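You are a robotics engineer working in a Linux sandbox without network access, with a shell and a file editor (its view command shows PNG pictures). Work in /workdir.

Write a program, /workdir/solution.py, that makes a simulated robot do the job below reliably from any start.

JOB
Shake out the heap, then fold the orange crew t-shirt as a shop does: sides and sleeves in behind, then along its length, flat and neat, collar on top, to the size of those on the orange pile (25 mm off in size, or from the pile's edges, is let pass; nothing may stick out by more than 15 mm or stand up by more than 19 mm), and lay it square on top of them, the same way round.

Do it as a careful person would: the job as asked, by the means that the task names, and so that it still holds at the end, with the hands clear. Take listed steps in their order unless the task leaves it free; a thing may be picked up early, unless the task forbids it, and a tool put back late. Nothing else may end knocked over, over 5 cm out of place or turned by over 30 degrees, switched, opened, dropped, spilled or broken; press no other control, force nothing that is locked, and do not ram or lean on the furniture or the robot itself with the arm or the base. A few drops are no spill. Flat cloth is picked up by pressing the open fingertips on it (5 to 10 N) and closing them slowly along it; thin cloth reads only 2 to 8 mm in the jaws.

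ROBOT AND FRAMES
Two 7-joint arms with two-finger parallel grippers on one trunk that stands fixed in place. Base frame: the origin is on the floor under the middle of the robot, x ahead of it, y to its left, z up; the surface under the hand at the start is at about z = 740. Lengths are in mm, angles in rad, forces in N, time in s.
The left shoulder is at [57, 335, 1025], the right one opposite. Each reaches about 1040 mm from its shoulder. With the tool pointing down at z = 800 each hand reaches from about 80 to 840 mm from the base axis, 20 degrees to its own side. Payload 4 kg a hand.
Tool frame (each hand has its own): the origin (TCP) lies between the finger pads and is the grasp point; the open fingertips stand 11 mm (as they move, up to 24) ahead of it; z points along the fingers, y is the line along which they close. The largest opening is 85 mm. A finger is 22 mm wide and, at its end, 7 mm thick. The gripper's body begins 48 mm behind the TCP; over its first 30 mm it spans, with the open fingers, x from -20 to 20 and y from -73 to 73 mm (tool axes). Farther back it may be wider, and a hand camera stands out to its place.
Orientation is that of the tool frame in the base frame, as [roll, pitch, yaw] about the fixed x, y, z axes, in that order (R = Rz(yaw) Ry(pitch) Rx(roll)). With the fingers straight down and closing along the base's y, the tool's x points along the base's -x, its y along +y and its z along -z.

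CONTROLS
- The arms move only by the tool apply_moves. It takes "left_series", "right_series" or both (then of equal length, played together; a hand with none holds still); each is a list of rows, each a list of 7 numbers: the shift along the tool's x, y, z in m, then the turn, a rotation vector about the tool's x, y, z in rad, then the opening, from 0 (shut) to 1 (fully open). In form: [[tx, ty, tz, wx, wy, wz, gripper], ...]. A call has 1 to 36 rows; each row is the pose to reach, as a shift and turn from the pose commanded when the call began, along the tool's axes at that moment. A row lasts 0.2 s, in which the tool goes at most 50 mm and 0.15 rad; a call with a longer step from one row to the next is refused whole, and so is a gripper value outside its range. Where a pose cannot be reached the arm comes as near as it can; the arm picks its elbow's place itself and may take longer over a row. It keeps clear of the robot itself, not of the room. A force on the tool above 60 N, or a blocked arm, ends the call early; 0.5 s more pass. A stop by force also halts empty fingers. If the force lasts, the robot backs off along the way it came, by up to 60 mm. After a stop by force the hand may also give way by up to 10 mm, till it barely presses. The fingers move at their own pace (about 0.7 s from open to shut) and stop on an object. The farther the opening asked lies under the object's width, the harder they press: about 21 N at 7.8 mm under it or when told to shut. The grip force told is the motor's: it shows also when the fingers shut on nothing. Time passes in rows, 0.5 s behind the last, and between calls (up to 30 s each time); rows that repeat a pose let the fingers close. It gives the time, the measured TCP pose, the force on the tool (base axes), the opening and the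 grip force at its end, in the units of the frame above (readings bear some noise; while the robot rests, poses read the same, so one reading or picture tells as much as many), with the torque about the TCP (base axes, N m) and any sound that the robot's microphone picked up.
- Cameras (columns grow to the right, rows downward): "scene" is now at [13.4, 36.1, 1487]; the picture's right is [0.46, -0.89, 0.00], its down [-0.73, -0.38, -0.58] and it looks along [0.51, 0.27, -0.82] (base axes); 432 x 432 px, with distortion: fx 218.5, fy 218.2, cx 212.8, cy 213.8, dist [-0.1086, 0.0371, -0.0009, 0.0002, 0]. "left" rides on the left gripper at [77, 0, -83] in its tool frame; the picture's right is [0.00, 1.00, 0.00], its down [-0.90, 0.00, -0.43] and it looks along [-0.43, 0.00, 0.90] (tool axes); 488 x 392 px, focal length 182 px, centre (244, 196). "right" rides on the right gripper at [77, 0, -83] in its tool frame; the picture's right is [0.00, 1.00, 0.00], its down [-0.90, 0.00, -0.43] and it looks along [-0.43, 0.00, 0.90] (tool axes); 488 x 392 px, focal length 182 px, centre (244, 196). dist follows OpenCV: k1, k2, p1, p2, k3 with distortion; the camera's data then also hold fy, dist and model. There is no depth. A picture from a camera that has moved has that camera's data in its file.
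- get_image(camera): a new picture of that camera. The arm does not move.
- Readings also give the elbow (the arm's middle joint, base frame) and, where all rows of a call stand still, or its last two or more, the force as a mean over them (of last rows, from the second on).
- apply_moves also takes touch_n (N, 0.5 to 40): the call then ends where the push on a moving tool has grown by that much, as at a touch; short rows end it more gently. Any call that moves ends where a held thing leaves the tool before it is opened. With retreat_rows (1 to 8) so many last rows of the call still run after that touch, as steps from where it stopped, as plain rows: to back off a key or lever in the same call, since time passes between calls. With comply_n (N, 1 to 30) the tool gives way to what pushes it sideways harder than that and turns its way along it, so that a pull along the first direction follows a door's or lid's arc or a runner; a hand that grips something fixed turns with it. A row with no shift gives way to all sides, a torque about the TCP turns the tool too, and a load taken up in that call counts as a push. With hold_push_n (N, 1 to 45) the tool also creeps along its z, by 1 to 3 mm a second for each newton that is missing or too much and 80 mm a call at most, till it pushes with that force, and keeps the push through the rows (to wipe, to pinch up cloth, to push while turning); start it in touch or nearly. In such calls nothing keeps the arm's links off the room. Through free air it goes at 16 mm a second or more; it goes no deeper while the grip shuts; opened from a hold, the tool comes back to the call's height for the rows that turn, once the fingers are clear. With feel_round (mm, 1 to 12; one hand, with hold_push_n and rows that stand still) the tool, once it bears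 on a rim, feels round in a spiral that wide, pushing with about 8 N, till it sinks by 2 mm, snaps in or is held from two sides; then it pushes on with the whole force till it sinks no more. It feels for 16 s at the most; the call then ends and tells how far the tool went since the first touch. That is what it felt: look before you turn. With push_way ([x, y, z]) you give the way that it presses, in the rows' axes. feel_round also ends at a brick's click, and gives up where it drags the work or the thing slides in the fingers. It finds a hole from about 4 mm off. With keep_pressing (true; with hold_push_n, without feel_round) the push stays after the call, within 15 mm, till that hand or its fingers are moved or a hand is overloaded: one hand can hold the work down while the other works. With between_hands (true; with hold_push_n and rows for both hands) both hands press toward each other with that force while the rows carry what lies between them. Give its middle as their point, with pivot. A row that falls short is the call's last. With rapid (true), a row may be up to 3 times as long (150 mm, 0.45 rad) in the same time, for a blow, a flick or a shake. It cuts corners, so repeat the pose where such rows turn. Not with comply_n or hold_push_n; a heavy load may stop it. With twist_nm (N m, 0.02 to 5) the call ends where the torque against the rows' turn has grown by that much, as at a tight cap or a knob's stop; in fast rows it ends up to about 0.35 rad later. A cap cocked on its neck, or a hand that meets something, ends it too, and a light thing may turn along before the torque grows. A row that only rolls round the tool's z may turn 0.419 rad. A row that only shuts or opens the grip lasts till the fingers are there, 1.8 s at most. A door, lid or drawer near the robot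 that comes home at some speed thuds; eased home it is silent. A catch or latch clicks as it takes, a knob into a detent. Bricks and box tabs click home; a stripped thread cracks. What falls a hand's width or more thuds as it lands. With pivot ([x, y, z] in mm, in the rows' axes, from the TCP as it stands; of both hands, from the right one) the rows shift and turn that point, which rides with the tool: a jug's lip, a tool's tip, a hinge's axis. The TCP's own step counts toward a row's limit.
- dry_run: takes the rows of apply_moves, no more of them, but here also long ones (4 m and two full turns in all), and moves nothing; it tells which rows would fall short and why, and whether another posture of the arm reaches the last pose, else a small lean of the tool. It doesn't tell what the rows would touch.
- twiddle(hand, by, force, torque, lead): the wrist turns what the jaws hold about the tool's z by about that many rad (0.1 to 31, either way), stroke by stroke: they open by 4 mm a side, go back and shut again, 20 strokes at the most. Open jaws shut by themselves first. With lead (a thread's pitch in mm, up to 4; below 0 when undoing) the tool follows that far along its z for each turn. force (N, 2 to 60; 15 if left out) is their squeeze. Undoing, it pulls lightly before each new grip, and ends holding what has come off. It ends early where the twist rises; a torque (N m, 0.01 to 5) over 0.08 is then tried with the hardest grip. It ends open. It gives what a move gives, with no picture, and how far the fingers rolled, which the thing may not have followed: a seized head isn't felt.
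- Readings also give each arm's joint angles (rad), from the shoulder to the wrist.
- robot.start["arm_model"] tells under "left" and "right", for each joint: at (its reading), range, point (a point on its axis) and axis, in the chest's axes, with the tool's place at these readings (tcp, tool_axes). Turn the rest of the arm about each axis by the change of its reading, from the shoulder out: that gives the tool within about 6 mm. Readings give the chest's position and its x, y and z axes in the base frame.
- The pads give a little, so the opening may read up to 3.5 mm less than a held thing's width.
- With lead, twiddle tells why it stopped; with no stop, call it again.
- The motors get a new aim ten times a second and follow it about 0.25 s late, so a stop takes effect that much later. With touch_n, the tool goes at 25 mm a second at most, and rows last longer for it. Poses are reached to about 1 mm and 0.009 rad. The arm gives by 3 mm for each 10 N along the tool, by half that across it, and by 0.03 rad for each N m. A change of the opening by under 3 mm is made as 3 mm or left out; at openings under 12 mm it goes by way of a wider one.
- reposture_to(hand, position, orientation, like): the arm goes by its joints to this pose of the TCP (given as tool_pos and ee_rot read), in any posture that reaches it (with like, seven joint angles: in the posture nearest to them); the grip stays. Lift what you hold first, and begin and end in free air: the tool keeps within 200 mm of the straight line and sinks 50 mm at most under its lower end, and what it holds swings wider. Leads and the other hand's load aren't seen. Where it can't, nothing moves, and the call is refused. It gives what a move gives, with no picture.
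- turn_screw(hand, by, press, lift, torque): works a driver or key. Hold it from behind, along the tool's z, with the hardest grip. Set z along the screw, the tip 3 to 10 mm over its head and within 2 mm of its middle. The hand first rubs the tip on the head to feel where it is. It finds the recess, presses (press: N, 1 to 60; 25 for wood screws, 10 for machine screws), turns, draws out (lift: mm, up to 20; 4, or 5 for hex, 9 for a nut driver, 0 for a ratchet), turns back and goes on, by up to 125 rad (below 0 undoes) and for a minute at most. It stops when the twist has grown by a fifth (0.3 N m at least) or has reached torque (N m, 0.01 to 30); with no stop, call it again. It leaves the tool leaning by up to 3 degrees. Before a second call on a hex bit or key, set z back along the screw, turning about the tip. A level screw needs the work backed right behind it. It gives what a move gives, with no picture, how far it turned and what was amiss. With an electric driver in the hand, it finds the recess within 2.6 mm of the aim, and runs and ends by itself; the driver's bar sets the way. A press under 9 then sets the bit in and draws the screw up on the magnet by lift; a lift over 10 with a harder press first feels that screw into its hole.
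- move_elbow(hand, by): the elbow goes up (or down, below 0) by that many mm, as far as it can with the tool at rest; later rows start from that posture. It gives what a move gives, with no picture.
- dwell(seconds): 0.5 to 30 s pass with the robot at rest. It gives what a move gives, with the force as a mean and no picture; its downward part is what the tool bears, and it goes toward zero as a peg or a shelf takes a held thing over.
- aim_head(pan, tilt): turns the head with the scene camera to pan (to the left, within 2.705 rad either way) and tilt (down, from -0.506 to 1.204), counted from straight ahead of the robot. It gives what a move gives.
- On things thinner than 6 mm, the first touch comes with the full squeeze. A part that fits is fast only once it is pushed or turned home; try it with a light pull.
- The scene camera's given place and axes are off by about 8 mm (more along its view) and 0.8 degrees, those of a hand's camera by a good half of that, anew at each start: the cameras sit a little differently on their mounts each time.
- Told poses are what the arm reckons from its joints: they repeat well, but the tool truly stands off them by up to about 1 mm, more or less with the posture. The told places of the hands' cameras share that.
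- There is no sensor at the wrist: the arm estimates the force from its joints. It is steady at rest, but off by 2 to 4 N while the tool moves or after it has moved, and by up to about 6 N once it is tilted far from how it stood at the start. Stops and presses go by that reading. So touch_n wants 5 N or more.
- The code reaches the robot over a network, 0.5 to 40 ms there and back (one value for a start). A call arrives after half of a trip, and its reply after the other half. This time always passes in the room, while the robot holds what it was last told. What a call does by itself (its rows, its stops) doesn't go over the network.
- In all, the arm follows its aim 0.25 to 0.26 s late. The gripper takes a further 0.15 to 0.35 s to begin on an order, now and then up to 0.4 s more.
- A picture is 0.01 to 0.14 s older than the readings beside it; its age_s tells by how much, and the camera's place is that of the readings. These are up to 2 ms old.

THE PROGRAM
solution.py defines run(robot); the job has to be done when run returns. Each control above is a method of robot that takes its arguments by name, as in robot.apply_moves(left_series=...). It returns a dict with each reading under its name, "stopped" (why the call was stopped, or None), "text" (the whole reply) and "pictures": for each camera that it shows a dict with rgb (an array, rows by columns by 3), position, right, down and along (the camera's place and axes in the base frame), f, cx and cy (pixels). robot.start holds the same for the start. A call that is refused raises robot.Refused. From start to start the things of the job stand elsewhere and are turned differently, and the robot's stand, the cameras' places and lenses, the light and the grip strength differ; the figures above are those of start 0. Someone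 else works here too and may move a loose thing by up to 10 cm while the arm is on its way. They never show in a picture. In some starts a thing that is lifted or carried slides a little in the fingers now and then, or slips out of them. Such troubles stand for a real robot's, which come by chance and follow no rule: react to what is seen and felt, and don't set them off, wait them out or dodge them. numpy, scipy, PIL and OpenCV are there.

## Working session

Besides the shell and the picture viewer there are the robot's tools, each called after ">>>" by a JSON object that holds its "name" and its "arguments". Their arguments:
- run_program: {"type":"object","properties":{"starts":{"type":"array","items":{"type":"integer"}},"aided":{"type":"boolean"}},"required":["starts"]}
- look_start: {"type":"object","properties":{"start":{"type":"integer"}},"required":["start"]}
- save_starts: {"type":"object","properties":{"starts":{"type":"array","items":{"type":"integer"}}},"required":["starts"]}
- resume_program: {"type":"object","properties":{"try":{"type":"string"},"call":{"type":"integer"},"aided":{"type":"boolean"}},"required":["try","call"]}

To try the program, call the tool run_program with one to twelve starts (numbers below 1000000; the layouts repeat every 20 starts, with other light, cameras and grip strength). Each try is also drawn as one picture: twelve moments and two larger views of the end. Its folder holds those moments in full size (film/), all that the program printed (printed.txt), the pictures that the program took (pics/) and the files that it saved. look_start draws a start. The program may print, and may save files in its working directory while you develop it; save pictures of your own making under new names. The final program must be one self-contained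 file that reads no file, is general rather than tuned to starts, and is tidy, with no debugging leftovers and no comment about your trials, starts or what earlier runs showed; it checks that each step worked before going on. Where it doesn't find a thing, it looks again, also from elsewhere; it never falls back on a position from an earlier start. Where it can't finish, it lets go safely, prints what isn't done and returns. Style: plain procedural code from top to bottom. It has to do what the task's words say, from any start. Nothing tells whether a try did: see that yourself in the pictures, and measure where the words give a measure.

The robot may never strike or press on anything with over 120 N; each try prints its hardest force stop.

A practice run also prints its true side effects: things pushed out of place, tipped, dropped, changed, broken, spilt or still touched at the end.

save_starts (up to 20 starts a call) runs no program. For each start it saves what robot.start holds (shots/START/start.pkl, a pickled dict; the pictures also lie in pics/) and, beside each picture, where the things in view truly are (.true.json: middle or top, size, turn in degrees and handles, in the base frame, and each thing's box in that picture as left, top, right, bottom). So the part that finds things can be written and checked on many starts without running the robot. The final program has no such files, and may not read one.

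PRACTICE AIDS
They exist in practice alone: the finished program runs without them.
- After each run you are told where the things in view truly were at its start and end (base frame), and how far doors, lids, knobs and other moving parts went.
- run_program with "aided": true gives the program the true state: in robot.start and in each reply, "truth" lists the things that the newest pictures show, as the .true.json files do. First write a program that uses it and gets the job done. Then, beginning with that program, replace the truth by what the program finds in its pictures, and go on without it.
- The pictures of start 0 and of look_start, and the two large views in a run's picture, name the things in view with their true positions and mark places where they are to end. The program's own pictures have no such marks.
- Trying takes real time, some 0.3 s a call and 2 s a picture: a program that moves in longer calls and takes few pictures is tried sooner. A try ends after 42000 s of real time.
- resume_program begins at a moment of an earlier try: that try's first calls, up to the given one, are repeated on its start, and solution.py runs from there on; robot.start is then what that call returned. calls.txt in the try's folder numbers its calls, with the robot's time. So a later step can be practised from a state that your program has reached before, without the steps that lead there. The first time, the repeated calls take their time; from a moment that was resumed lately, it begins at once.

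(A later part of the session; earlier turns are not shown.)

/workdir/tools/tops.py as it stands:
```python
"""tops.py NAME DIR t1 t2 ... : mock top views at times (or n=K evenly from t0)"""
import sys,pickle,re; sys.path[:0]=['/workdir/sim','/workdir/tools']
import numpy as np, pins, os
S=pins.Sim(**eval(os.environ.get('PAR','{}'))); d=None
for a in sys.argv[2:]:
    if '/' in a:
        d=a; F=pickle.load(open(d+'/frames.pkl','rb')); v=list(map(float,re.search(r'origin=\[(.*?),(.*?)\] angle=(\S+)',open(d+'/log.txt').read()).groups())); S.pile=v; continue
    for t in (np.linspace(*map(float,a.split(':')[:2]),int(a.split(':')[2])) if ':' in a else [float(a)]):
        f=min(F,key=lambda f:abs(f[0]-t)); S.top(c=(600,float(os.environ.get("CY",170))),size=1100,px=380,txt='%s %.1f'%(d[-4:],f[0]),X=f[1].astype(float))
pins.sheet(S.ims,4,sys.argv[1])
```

View /workdir/view/mt.png

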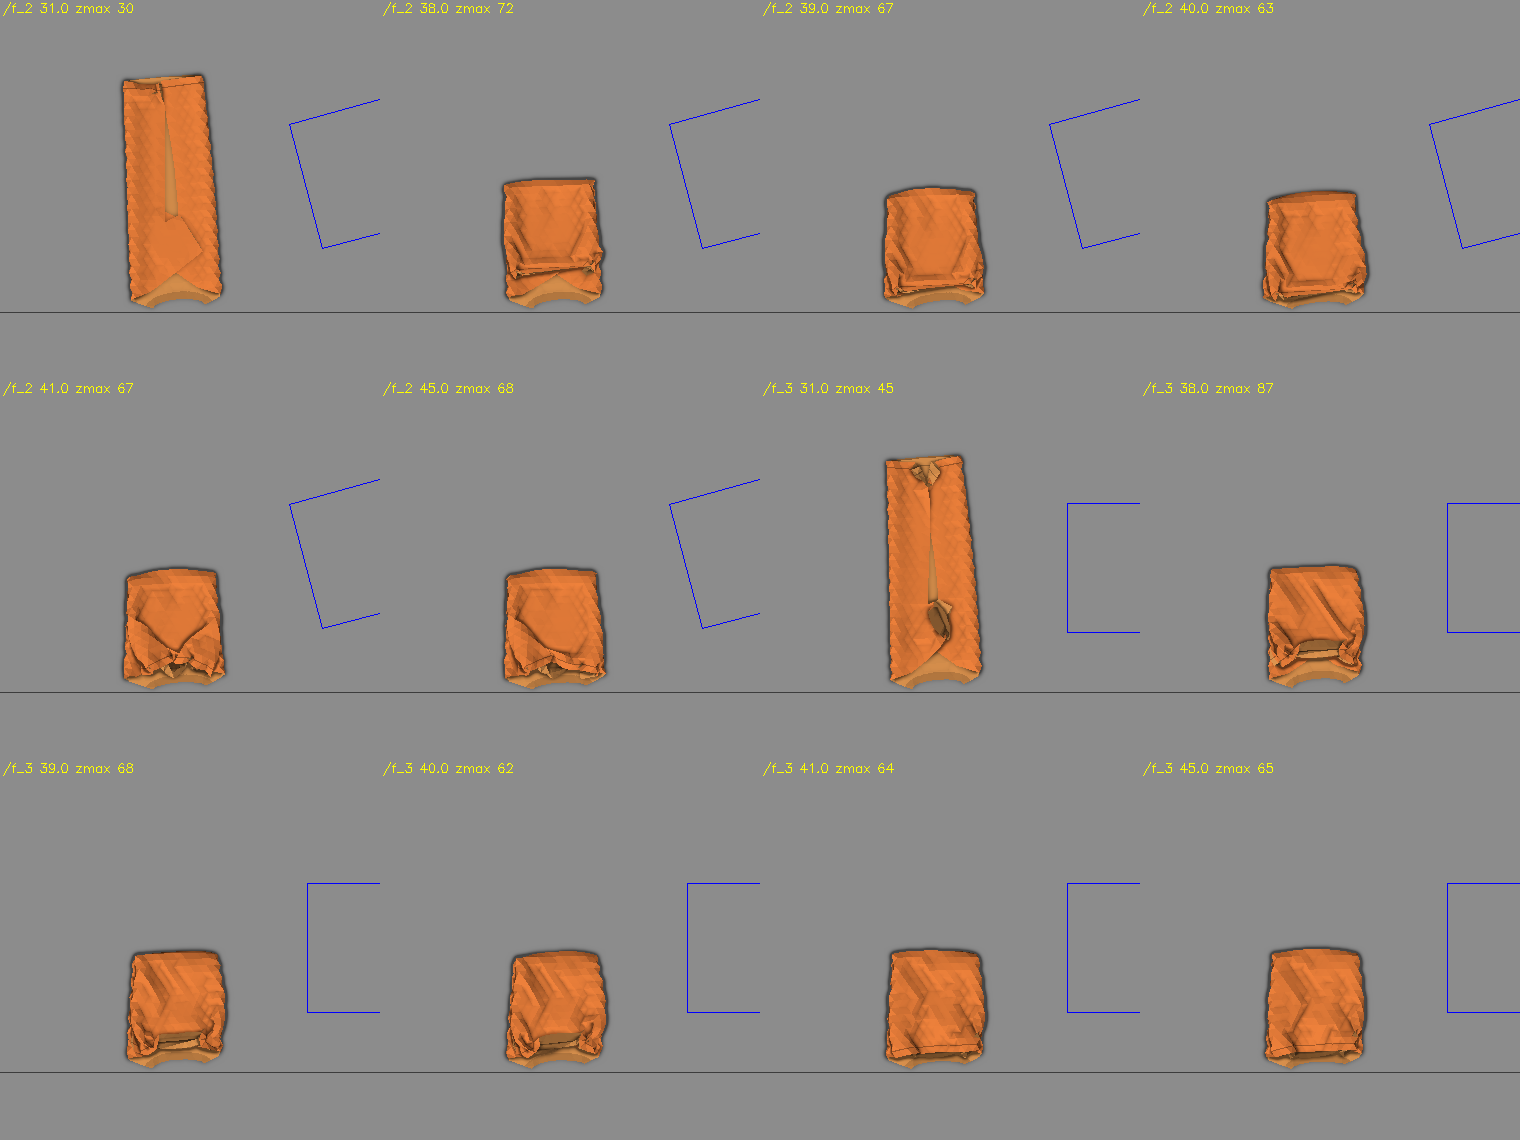

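```bash
cd /workdir; CY=0 python3 tools/tops.py mt local/f_2 61 63 65 66 67 68 70 72 76 79 82 84;  grep -E "lift_onto|pat_flat|bumps" local/f_2/log.txt | cut -c1-150 | tail -n 22
```

```text
45.9   . picture_from_above<lift_onto_pile 5 | l [480,660,1150] F[0, 0, 0] w84.5 lag0 q[-1.0, 0.4, -0.7, 1.1, 0.3, 1.5, -0.2] | r [352,149,1136] F[0, 
58.8   . lift_onto_pile<from_flat 10 | l [412,292,1160] F[0, 0, 0] w5.6 lag2 q[-1.4, 0.6, -1.7, 1.5, 0.0, 1.4, 1.2] | r [427,135,1153] F[0, 0, 0] w7.1
62.3   . lift_onto_pile<from_flat 15 | l [832,-174,1147] F[0, 0, 0] w5.6 lag0 q[0.9, 0.9, 0.6, 1.0, 1.2, 0.1, -0.3] | r [872,-326,1140] F[0, 0, 0] w7.
65.6   . lift_onto_pile<from_flat 14 | l [477,-268,816] F[0, 0, 0] w5.6 lag1 q[1.7, 1.1, 0.9, 1.6, 0.5, -0.2, -0.5] | r [524,-418,818] F[0, 0, 10] w7.
67.0   . let_go<lift_onto_pile 4 | l [430,-280,914] F[0, 0, 0] w29.8 lag2 q[1.7, 0.9, 0.8, 1.6, 0.6, 0.1, -0.4] | r [478,-430,913] F[0, 0, 0] w30.0 la
68.7   . lift_onto_pile<from_flat 6 | l [450,246,1099] F[0, 0, 0] w29.8 lag4 q[0.8, 0.2, 0.7, 1.5, -0.1, 1.5, 0.2]  t131
70.8   . picture_from_above<bumps_on_pile 8 | l [480,659,1150] F[0, 0, 0] w85.0 lag1 q[-0.1, 0.5, 1.0, 1.1, -0.5, 1.5, 0.3] | r [554,-244,1136] F[0, 0
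71.7   . picture_from_above<bumps_on_pile 2 | l [480,660,1150] F[0, 0, 0] w85.0 lag0 q[-0.1, 0.5, 1.0, 1.1, -0.5, 1.5, 0.3] | r [554,-363,1137] F[0, 0
71.7 bumps [[-165,86,59],[-159,-32,56],[-127,66,54],[-64,-49,49],[-136,17,49]]
73.0   . pat_flat<from_flat 4 | r [467,-263,866] F[0, 0, 0] w22.0 lag1 q[-0.4, 0.6, -0.8, 1.9, 0.5, 0.9, -0.5]  t143
75.7   . pat_flat<from_flat 11 | r [502,-376,812] F[0, 0, 0] w22.0 lag0 q[-0.5, 0.7, -0.6, 1.8, 0.6, 0.8, -0.5]  t151
78.4   . pat_flat<from_flat 11 | r [598,-368,848] F[0, 0, 0] w22.0 lag1 q[-0.4, 0.8, -0.6, 1.4, 0.5, 1.1, -0.4]  t158
81.1   . pat_flat<from_flat 11 | r [512,-322,863] F[0, 0, 0] w22.0 lag2 q[-0.4, 0.7, -0.7, 1.7, 0.5, 0.9, -0.4]  t166
82.4   . picture_from_above<bumps_on_pile 4 | l [480,660,1150] F[0, 0, 0] w85.0 lag0 q[-0.1, 0.5, 1.0, 1.1, -0.5, 1.5, 0.3] | r [554,-244,1136] F[0, 0
83.3   . picture_from_above<bumps_on_pile 2 | l [480,660,1150] F[0, 0, 0] w85.0 lag0 q[-0.1, 0.5, 1.0, 1.1, -0.5, 1.5, 0.3] | r [554,-363,1137] F[0, 0
83.3 bumps [[-165,-91,74],[137,34,60],[-116,112,60],[-54,-83,47],[-12,-79,24]]
```

View /workdir/view/mt.png

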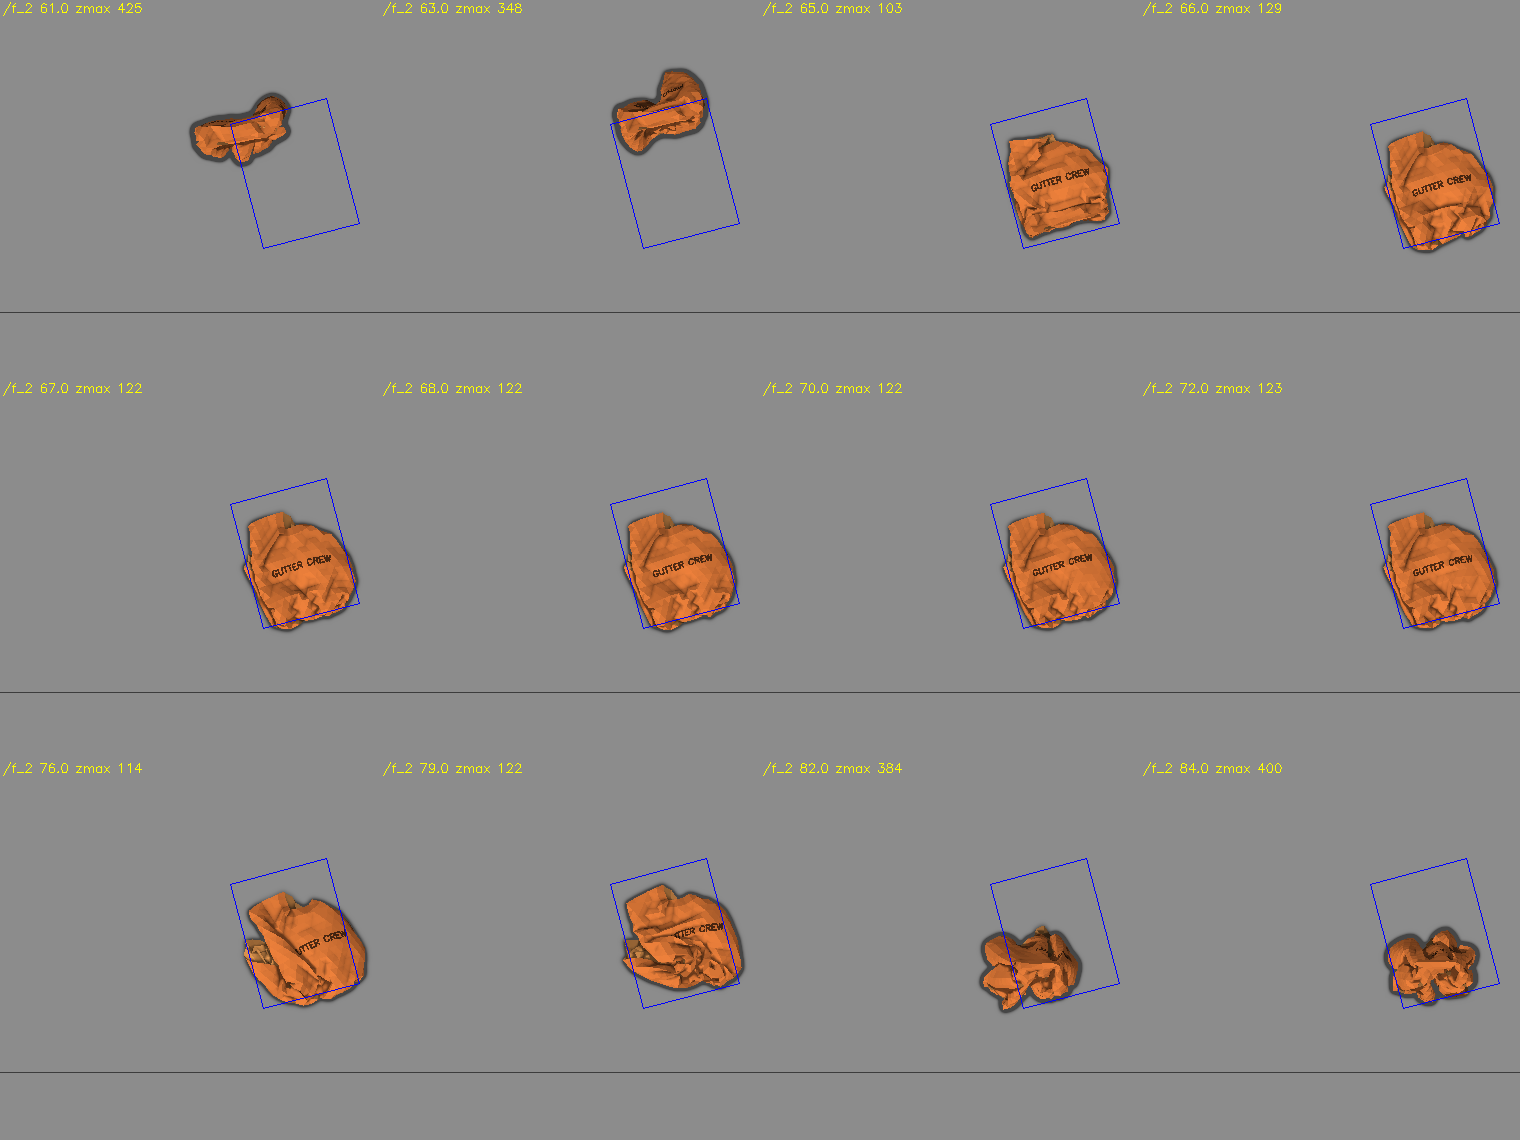

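```bash
cd /workdir; mkdir -p old/b017; cp src/*.py old/b017/
```

```text
(no output)
```

>>> {"name": "run_program", "arguments": {"starts": [200,201,202,203,204,205,206,207,208,209,210,211], "aided": true}}

```text
start 200: the program ran to its end; ended at 122 s after 78 calls; force stops 0; side effects: none; picture: runs/017_start200/film.png
truly, at the start (base frame, mm): orange crew t-shirt middle [446.0, 253.0, 784.0], its own corners (two of the hem, then the upper outer ends) [[353.0, 245.0, 743.0], [457.0, 271.0, 742.0], [366.0, 128.0, 752.0], [378.0, 312.0, 741.0]], the middle of its top edge [556.0, 221.0, 744.0], 12% lying open; folded crew t-shirt middle [588.0, -188.0, 769.0], turned -91.0 degrees; folded crew t-shirt middle [605.0, -186.0, 749.0], turned -94.0 degrees
truly, at the end (base frame, mm): orange crew t-shirt middle [429.0, 197.0, 757.0], its own corners (two of the hem, then the upper outer ends) [[305.0, 134.0, 748.0], [334.0, 168.0, 784.0], [324.0, 226.0, 754.0], [371.0, 128.0, 778.0]], the middle of its top edge [258.0, 172.0, 742.0], 25% lying open
Once more, as a hand could not get to its place
Beginning anew, as a fold did not give the size that it should
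Not done: the shirt is not folded and laid on the pile, as the shirt would not lie flat in the time.

start 201: the program ran to its end; ended at 179 s after 102 calls; force stops 0; side effects: none; picture: runs/017_start201/film.png
truly, at the start (base frame, mm): orange crew t-shirt middle [447.0, 253.0, 784.0], its own corners (two of the hem, then the upper outer ends) [[353.0, 245.0, 743.0], [457.0, 271.0, 742.0], [366.0, 128.0, 752.0], [378.0, 312.0, 741.0]], the middle of its top edge [556.0, 221.0, 744.0], 12% lying open
truly, at the end (base frame, mm): orange crew t-shirt middle [650.0, -249.0, 794.0], its own corners (two of the hem, then the upper outer ends) [[801.0, -157.0, 784.0], [811.0, -275.0, 788.0], [729.0, -217.0, 796.0], [656.0, -290.0, 792.0]], the middle of its top edge [824.0, -205.0, 781.0], 26% lying open; downspout adapter middle [540.0, -535.0, 761.0], turned -90.0 degrees; leaf basket middle [535.0, -625.0, 776.0], turned 90.0 degrees; fine screen middle [665.0, -558.0, 784.0], turned -90.0 degrees; weir plate middle [665.0, -600.0, 784.0], turned -90.0 degrees; coarse screen middle [665.0, -642.0, 784.0], turned -90.0 degrees; folded crew t-shirt middle [668.0, -250.0, 769.0], turned -77.0 degrees; filter lid middle [690.0, -860.0, 803.0], turned -90.0 degrees; folded crew t-shirt middle [681.0, -238.0, 749.0], turned -80.0 degrees
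The shirt lies folded on the pile, at most 9 mm beyond its edges and 36 mm uneven.
Not done: it does not lie as square and flat as asked.

start 202: the program ran to its end; ended at 85 s after 51 calls; force stops 0; side effects: none; picture: runs/017_start202/film.png
truly, at the start (base frame, mm): orange crew t-shirt middle [447.0, 253.0, 784.0], its own corners (two of the hem, then the upper outer ends) [[353.0, 245.0, 743.0], [457.0, 271.0, 742.0], [366.0, 128.0, 752.0], [378.0, 312.0, 741.0]], the middle of its top edge [556.0, 221.0, 744.0], 12% lying open
truly, at the end (base frame, mm): orange crew t-shirt middle [614.0, 160.0, 754.0], its own corners (two of the hem, then the upper outer ends) [[872.0, 470.0, 750.0], [815.0, 98.0, 746.0], [386.0, -116.0, 766.0], [611.0, 354.0, 745.0]], the middle of its top edge [450.0, 166.0, 742.0], 51% lying open
Beginning anew, as the shirt did not open flat
Not done: the shirt is not folded and laid on the pile, as the shirt would not lie flat in the time.

start 203: the program ran to its end; ended at 119 s after 74 calls; force stops 0; side effects: none; picture: runs/017_start203/film.png
truly, at the start (base frame, mm): orange crew t-shirt middle [446.0, 253.0, 784.0], its own corners (two of the hem, then the upper outer ends) [[353.0, 245.0, 743.0], [457.0, 271.0, 742.0], [366.0, 128.0, 752.0], [378.0, 312.0, 741.0]], the middle of its top edge [556.0, 221.0, 744.0], 12% lying open
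truly, at the end (base frame, mm): orange crew t-shirt middle [456.0, 171.0, 758.0], its own corners (two of the hem, then the upper outer ends) [[572.0, 171.0, 752.0], [315.0, 138.0, 759.0], [357.0, 144.0, 753.0], [419.0, 122.0, 777.0]], the middle of its top edge [267.0, 147.0, 742.0], 25% lying open
Once more, as a hand could not get to its place
Beginning anew, as a fold did not give the size that it should
Not done: the shirt is not folded and laid on the pile, as the shirt would not lie flat in the time.

start 204: the program ran to its end; ended at 81 s after 47 calls; force stops 0; side effects: none; picture: runs/017_start204/film.png
truly, at the start (base frame, mm): orange crew t-shirt middle [446.0, 253.0, 784.0], its own corners (two of the hem, then the upper outer ends) [[353.0, 245.0, 743.0], [457.0, 271.0, 742.0], [366.0, 128.0, 752.0], [378.0, 312.0, 741.0]], the middle of its top edge [556.0, 221.0, 744.0], 12% lying open; folded crew t-shirt middle [578.0, -207.0, 769.0], turned -86.0 degrees; folded crew t-shirt middle [594.0, -198.0, 749.0], turned -89.0 degrees
truly, at the end (base frame, mm): orange crew t-shirt middle [729.0, 163.0, 752.0], its own corners (two of the hem, then the upper outer ends) [[891.0, 479.0, 742.0], [721.0, 302.0, 741.0], [435.0, -16.0, 748.0], [906.0, 274.0, 745.0]], the middle of its top edge [648.0, 160.0, 754.0], 40% lying open
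Beginning anew, as the shirt did not open flat
Not done: the shirt is not folded and laid on the pile, as the shirt would not lie flat in the time.

start 205: the program ran to its end; ended at 162 s after 97 calls; force stops 0; side effects: none; picture: runs/017_start205/film.png
truly, at the start (base frame, mm): orange crew t-shirt middle [463.0, 208.0, 784.0], its own corners (two of the hem, then the upper outer ends) [[557.0, 215.0, 743.0], [453.0, 189.0, 742.0], [544.0, 333.0, 752.0], [532.0, 148.0, 741.0]], the middle of its top edge [354.0, 239.0, 744.0], 12% lying open; folded crew t-shirt middle [616.0, -203.0, 769.0], turned -93.0 degrees
truly, at the end (base frame, mm): orange crew t-shirt middle [606.0, -193.0, 793.0], its own corners (two of the hem, then the upper outer ends) [[788.0, -145.0, 791.0], [759.0, -236.0, 784.0], [614.0, -223.0, 799.0], [655.0, -255.0, 788.0]], the middle of its top edge [776.0, -184.0, 784.0], 24% lying open; downspout adapter middle [540.0, -535.0, 761.0], turned -90.0 degrees; fine screen middle [665.0, -558.0, 784.0], turned -90.0 degrees; leaf basket middle [535.0, -625.0, 776.0], turned 90.0 degrees; weir plate middle [665.0, -600.0, 784.0], turned -90.0 degrees; coarse screen middle [665.0, -642.0, 784.0], turned -90.0 degrees; folded crew t-shirt middle [616.0, -203.0, 769.0], turned -93.0 degrees; folded crew t-shirt middle [633.0, -205.0, 749.0], turned -96.0 degrees
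The shirt lies folded on the pile, at most 17 mm beyond its edges and 14 mm uneven.

start 206: the program ran to its end; ended at 160 s after 103 calls; force stops 0; side effects: none; picture: runs/017_start206/film.png
truly, at the start (base frame, mm): orange crew t-shirt middle [463.0, 208.0, 784.0], its own corners (two of the hem, then the upper outer ends) [[557.0, 215.0, 743.0], [453.0, 189.0, 742.0], [544.0, 333.0, 752.0], [532.0, 148.0, 741.0]], the middle of its top edge [354.0, 239.0, 744.0], 12% lying open; folded crew t-shirt middle [514.0, -188.0, 769.0], turned -105.0 degrees; folded crew t-shirt middle [529.0, -182.0, 749.0], turned -107.0 degrees
truly, at the end (base frame, mm): orange crew t-shirt middle [520.0, -193.0, 791.0], its own corners (two of the hem, then the upper outer ends) [[601.0, -185.0, 787.0], [581.0, -312.0, 783.0], [614.0, -200.0, 788.0], [604.0, -290.0, 789.0]], the middle of its top edge [701.0, -248.0, 760.0], 28% lying open; downspout adapter middle [540.0, -535.0, 761.0], turned -90.0 degrees; leaf basket middle [535.0, -625.0, 776.0], turned 90.0 degrees; fine screen middle [665.0, -558.0, 784.0], turned -90.0 degrees; weir plate middle [665.0, -600.0, 784.0], turned -90.0 degrees; coarse screen middle [665.0, -642.0, 784.0], turned -90.0 degrees; folded crew t-shirt middle [514.0, -188.0, 769.0], turned -105.0 degrees; folded crew t-shirt middle [529.0, -182.0, 749.0], turned -107.0 degrees
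The shirt lies folded on the pile, at most 19 mm beyond its edges and 11 mm uneven.

start 207: the program ran to its end; ended at 110 s after 71 calls; force stops 0; side effects: none; picture: runs/017_start207/film.png
truly, at the start (base frame, mm): orange crew t-shirt middle [463.0, 207.0, 784.0], its own corners (two of the hem, then the upper outer ends) [[557.0, 215.0, 743.0], [453.0, 189.0, 742.0], [544.0, 333.0, 752.0], [532.0, 148.0, 741.0]], the middle of its top edge [354.0, 239.0, 744.0], 12% lying open
truly, at the end (base frame, mm): orange crew t-shirt middle [406.0, 178.0, 757.0], its own corners (two of the hem, then the upper outer ends) [[241.0, 135.0, 791.0], [298.0, 110.0, 773.0], [448.0, 122.0, 761.0], [372.0, 152.0, 766.0]], the middle of its top edge [248.0, 143.0, 742.0], 23% lying open
Once more, as a hand could not get to its place
Beginning anew, as a fold did not give the size that it should
Not done: the shirt is not folded and laid on the pile, as the shirt would not lie flat in the time.

start 208: the program ran to its end; ended at 123 s after 77 calls; force stops 0; side effects: none; picture: runs/017_start208/film.png
truly, at the start (base frame, mm): orange crew t-shirt middle [447.0, 253.0, 784.0], its own corners (two of the hem, then the upper outer ends) [[353.0, 245.0, 743.0], [457.0, 271.0, 742.0], [366.0, 128.0, 752.0], [378.0, 312.0, 741.0]], the middle of its top edge [556.0, 221.0, 744.0], 12% lying open
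truly, at the end (base frame, mm): orange crew t-shirt middle [438.0, 212.0, 756.0], its own corners (two of the hem, then the upper outer ends) [[351.0, 179.0, 802.0], [363.0, 219.0, 796.0], [328.0, 172.0, 756.0], [397.0, 173.0, 776.0]], the middle of its top edge [253.0, 176.0, 742.0], 26% lying open
Once more, as a hand could not get to its place
Beginning anew, as a fold did not give the size that it should
Not done: the shirt is not folded and laid on the pile, as the shirt would not lie flat in the time.

start 209: the program ran to its end; ended at 191 s after 117 calls; force stops 0; side effects: none; picture: runs/017_start209/film.png
truly, at the start (base frame, mm): orange crew t-shirt middle [463.0, 207.0, 784.0], its own corners (two of the hem, then the upper outer ends) [[557.0, 215.0, 743.0], [453.0, 189.0, 742.0], [544.0, 333.0, 752.0], [532.0, 148.0, 741.0]], the middle of its top edge [354.0, 239.0, 744.0], 12% lying open
truly, at the end (base frame, mm): orange crew t-shirt middle [609.0, -313.0, 794.0], its own corners (two of the hem, then the upper outer ends) [[686.0, -281.0, 789.0], [797.0, -357.0, 794.0], [700.0, -277.0, 798.0], [692.0, -374.0, 795.0]], the middle of its top edge [783.0, -334.0, 797.0], 27% lying open; leaf basket middle [535.0, -625.0, 776.0], turned 90.0 degrees; downspout adapter middle [540.0, -535.0, 761.0], turned -90.0 degrees; coarse screen middle [665.0, -642.0, 784.0], turned -90.0 degrees; weir plate middle [665.0, -600.0, 784.0], turned -90.0 degrees; fine screen middle [665.0, -558.0, 784.0], turned -90.0 degrees; filter lid middle [690.0, -860.0, 803.0], turned -90.0 degrees; folded crew t-shirt middle [619.0, -314.0, 769.0], turned -88.0 degrees; folded crew t-shirt middle [635.0, -308.0, 749.0], turned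 -90.0 degrees
The shirt lies folded on the pile, at most 15 mm beyond its edges and 28 mm uneven.
Not done: it does not lie as square and flat as asked.

start 210: the program ran to its end; ended at 122 s after 78 calls; force stops 0; side effects: none; picture: runs/017_start210/film.png
truly, at the start (base frame, mm): orange crew t-shirt middle [463.0, 207.0, 784.0], its own corners (two of the hem, then the upper outer ends) [[557.0, 215.0, 743.0], [453.0, 189.0, 742.0], [544.0, 333.0, 752.0], [532.0, 148.0, 741.0]], the middle of its top edge [354.0, 239.0, 744.0], 12% lying open; folded crew t-shirt middle [545.0, -185.0, 769.0], turned -103.0 degrees
truly, at the end (base frame, mm): orange crew t-shirt middle [439.0, 224.0, 758.0], its own corners (two of the hem, then the upper outer ends) [[371.0, 256.0, 794.0], [382.0, 214.0, 775.0], [427.0, 136.0, 760.0], [371.0, 204.0, 774.0]], the middle of its top edge [264.0, 155.0, 742.0], 25% lying open
Once more, as a hand could not get to its place
Beginning anew, as a fold did not give the size that it should
Not done: the shirt is not folded and laid on the pile, as the shirt would not lie flat in the time.

start 211: the program ran to its end; ended at 182 s after 106 calls; force stops 0; side effects: none; picture: runs/017_start211/film.png
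truly, at the start (base frame, mm): orange crew t-shirt middle [463.0, 207.0, 784.0], its own corners (two of the hem, then the upper outer ends) [[557.0, 215.0, 743.0], [453.0, 189.0, 742.0], [544.0, 333.0, 752.0], [532.0, 148.0, 741.0]], the middle of its top edge [354.0, 239.0, 744.0], 12% lying open
truly, at the end (base frame, mm): orange crew t-shirt middle [613.0, -307.0, 793.0], its own corners (two of the hem, then the upper outer ends) [[774.0, -157.0, 774.0], [761.0, -399.0, 797.0], [680.0, -294.0, 785.0], [714.0, -255.0, 794.0]], the middle of its top edge [782.0, -322.0, 781.0], 27% lying open; leaf basket middle [535.0, -625.0, 776.0], turned 90.0 degrees; downspout adapter middle [540.0, -535.0, 761.0], turned -90.0 degrees; coarse screen middle [665.0, -642.0, 784.0], turned -90.0 degrees; weir plate middle [665.0, -600.0, 784.0], turned -90.0 degrees; fine screen middle [665.0, -558.0, 784.0], turned -90.0 degrees; filter lid middle [690.0, -860.0, 803.0], turned -90.0 degrees; folded crew t-shirt middle [624.0, -319.0, 769.0], turned -92.0 degrees; folded crew t-shirt middle [641.0, -317.0, 749.0], turned -94.0 degrees
The shirt lies folded on the pile, at most 24 mm beyond its edges and 13 mm uneven.
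```

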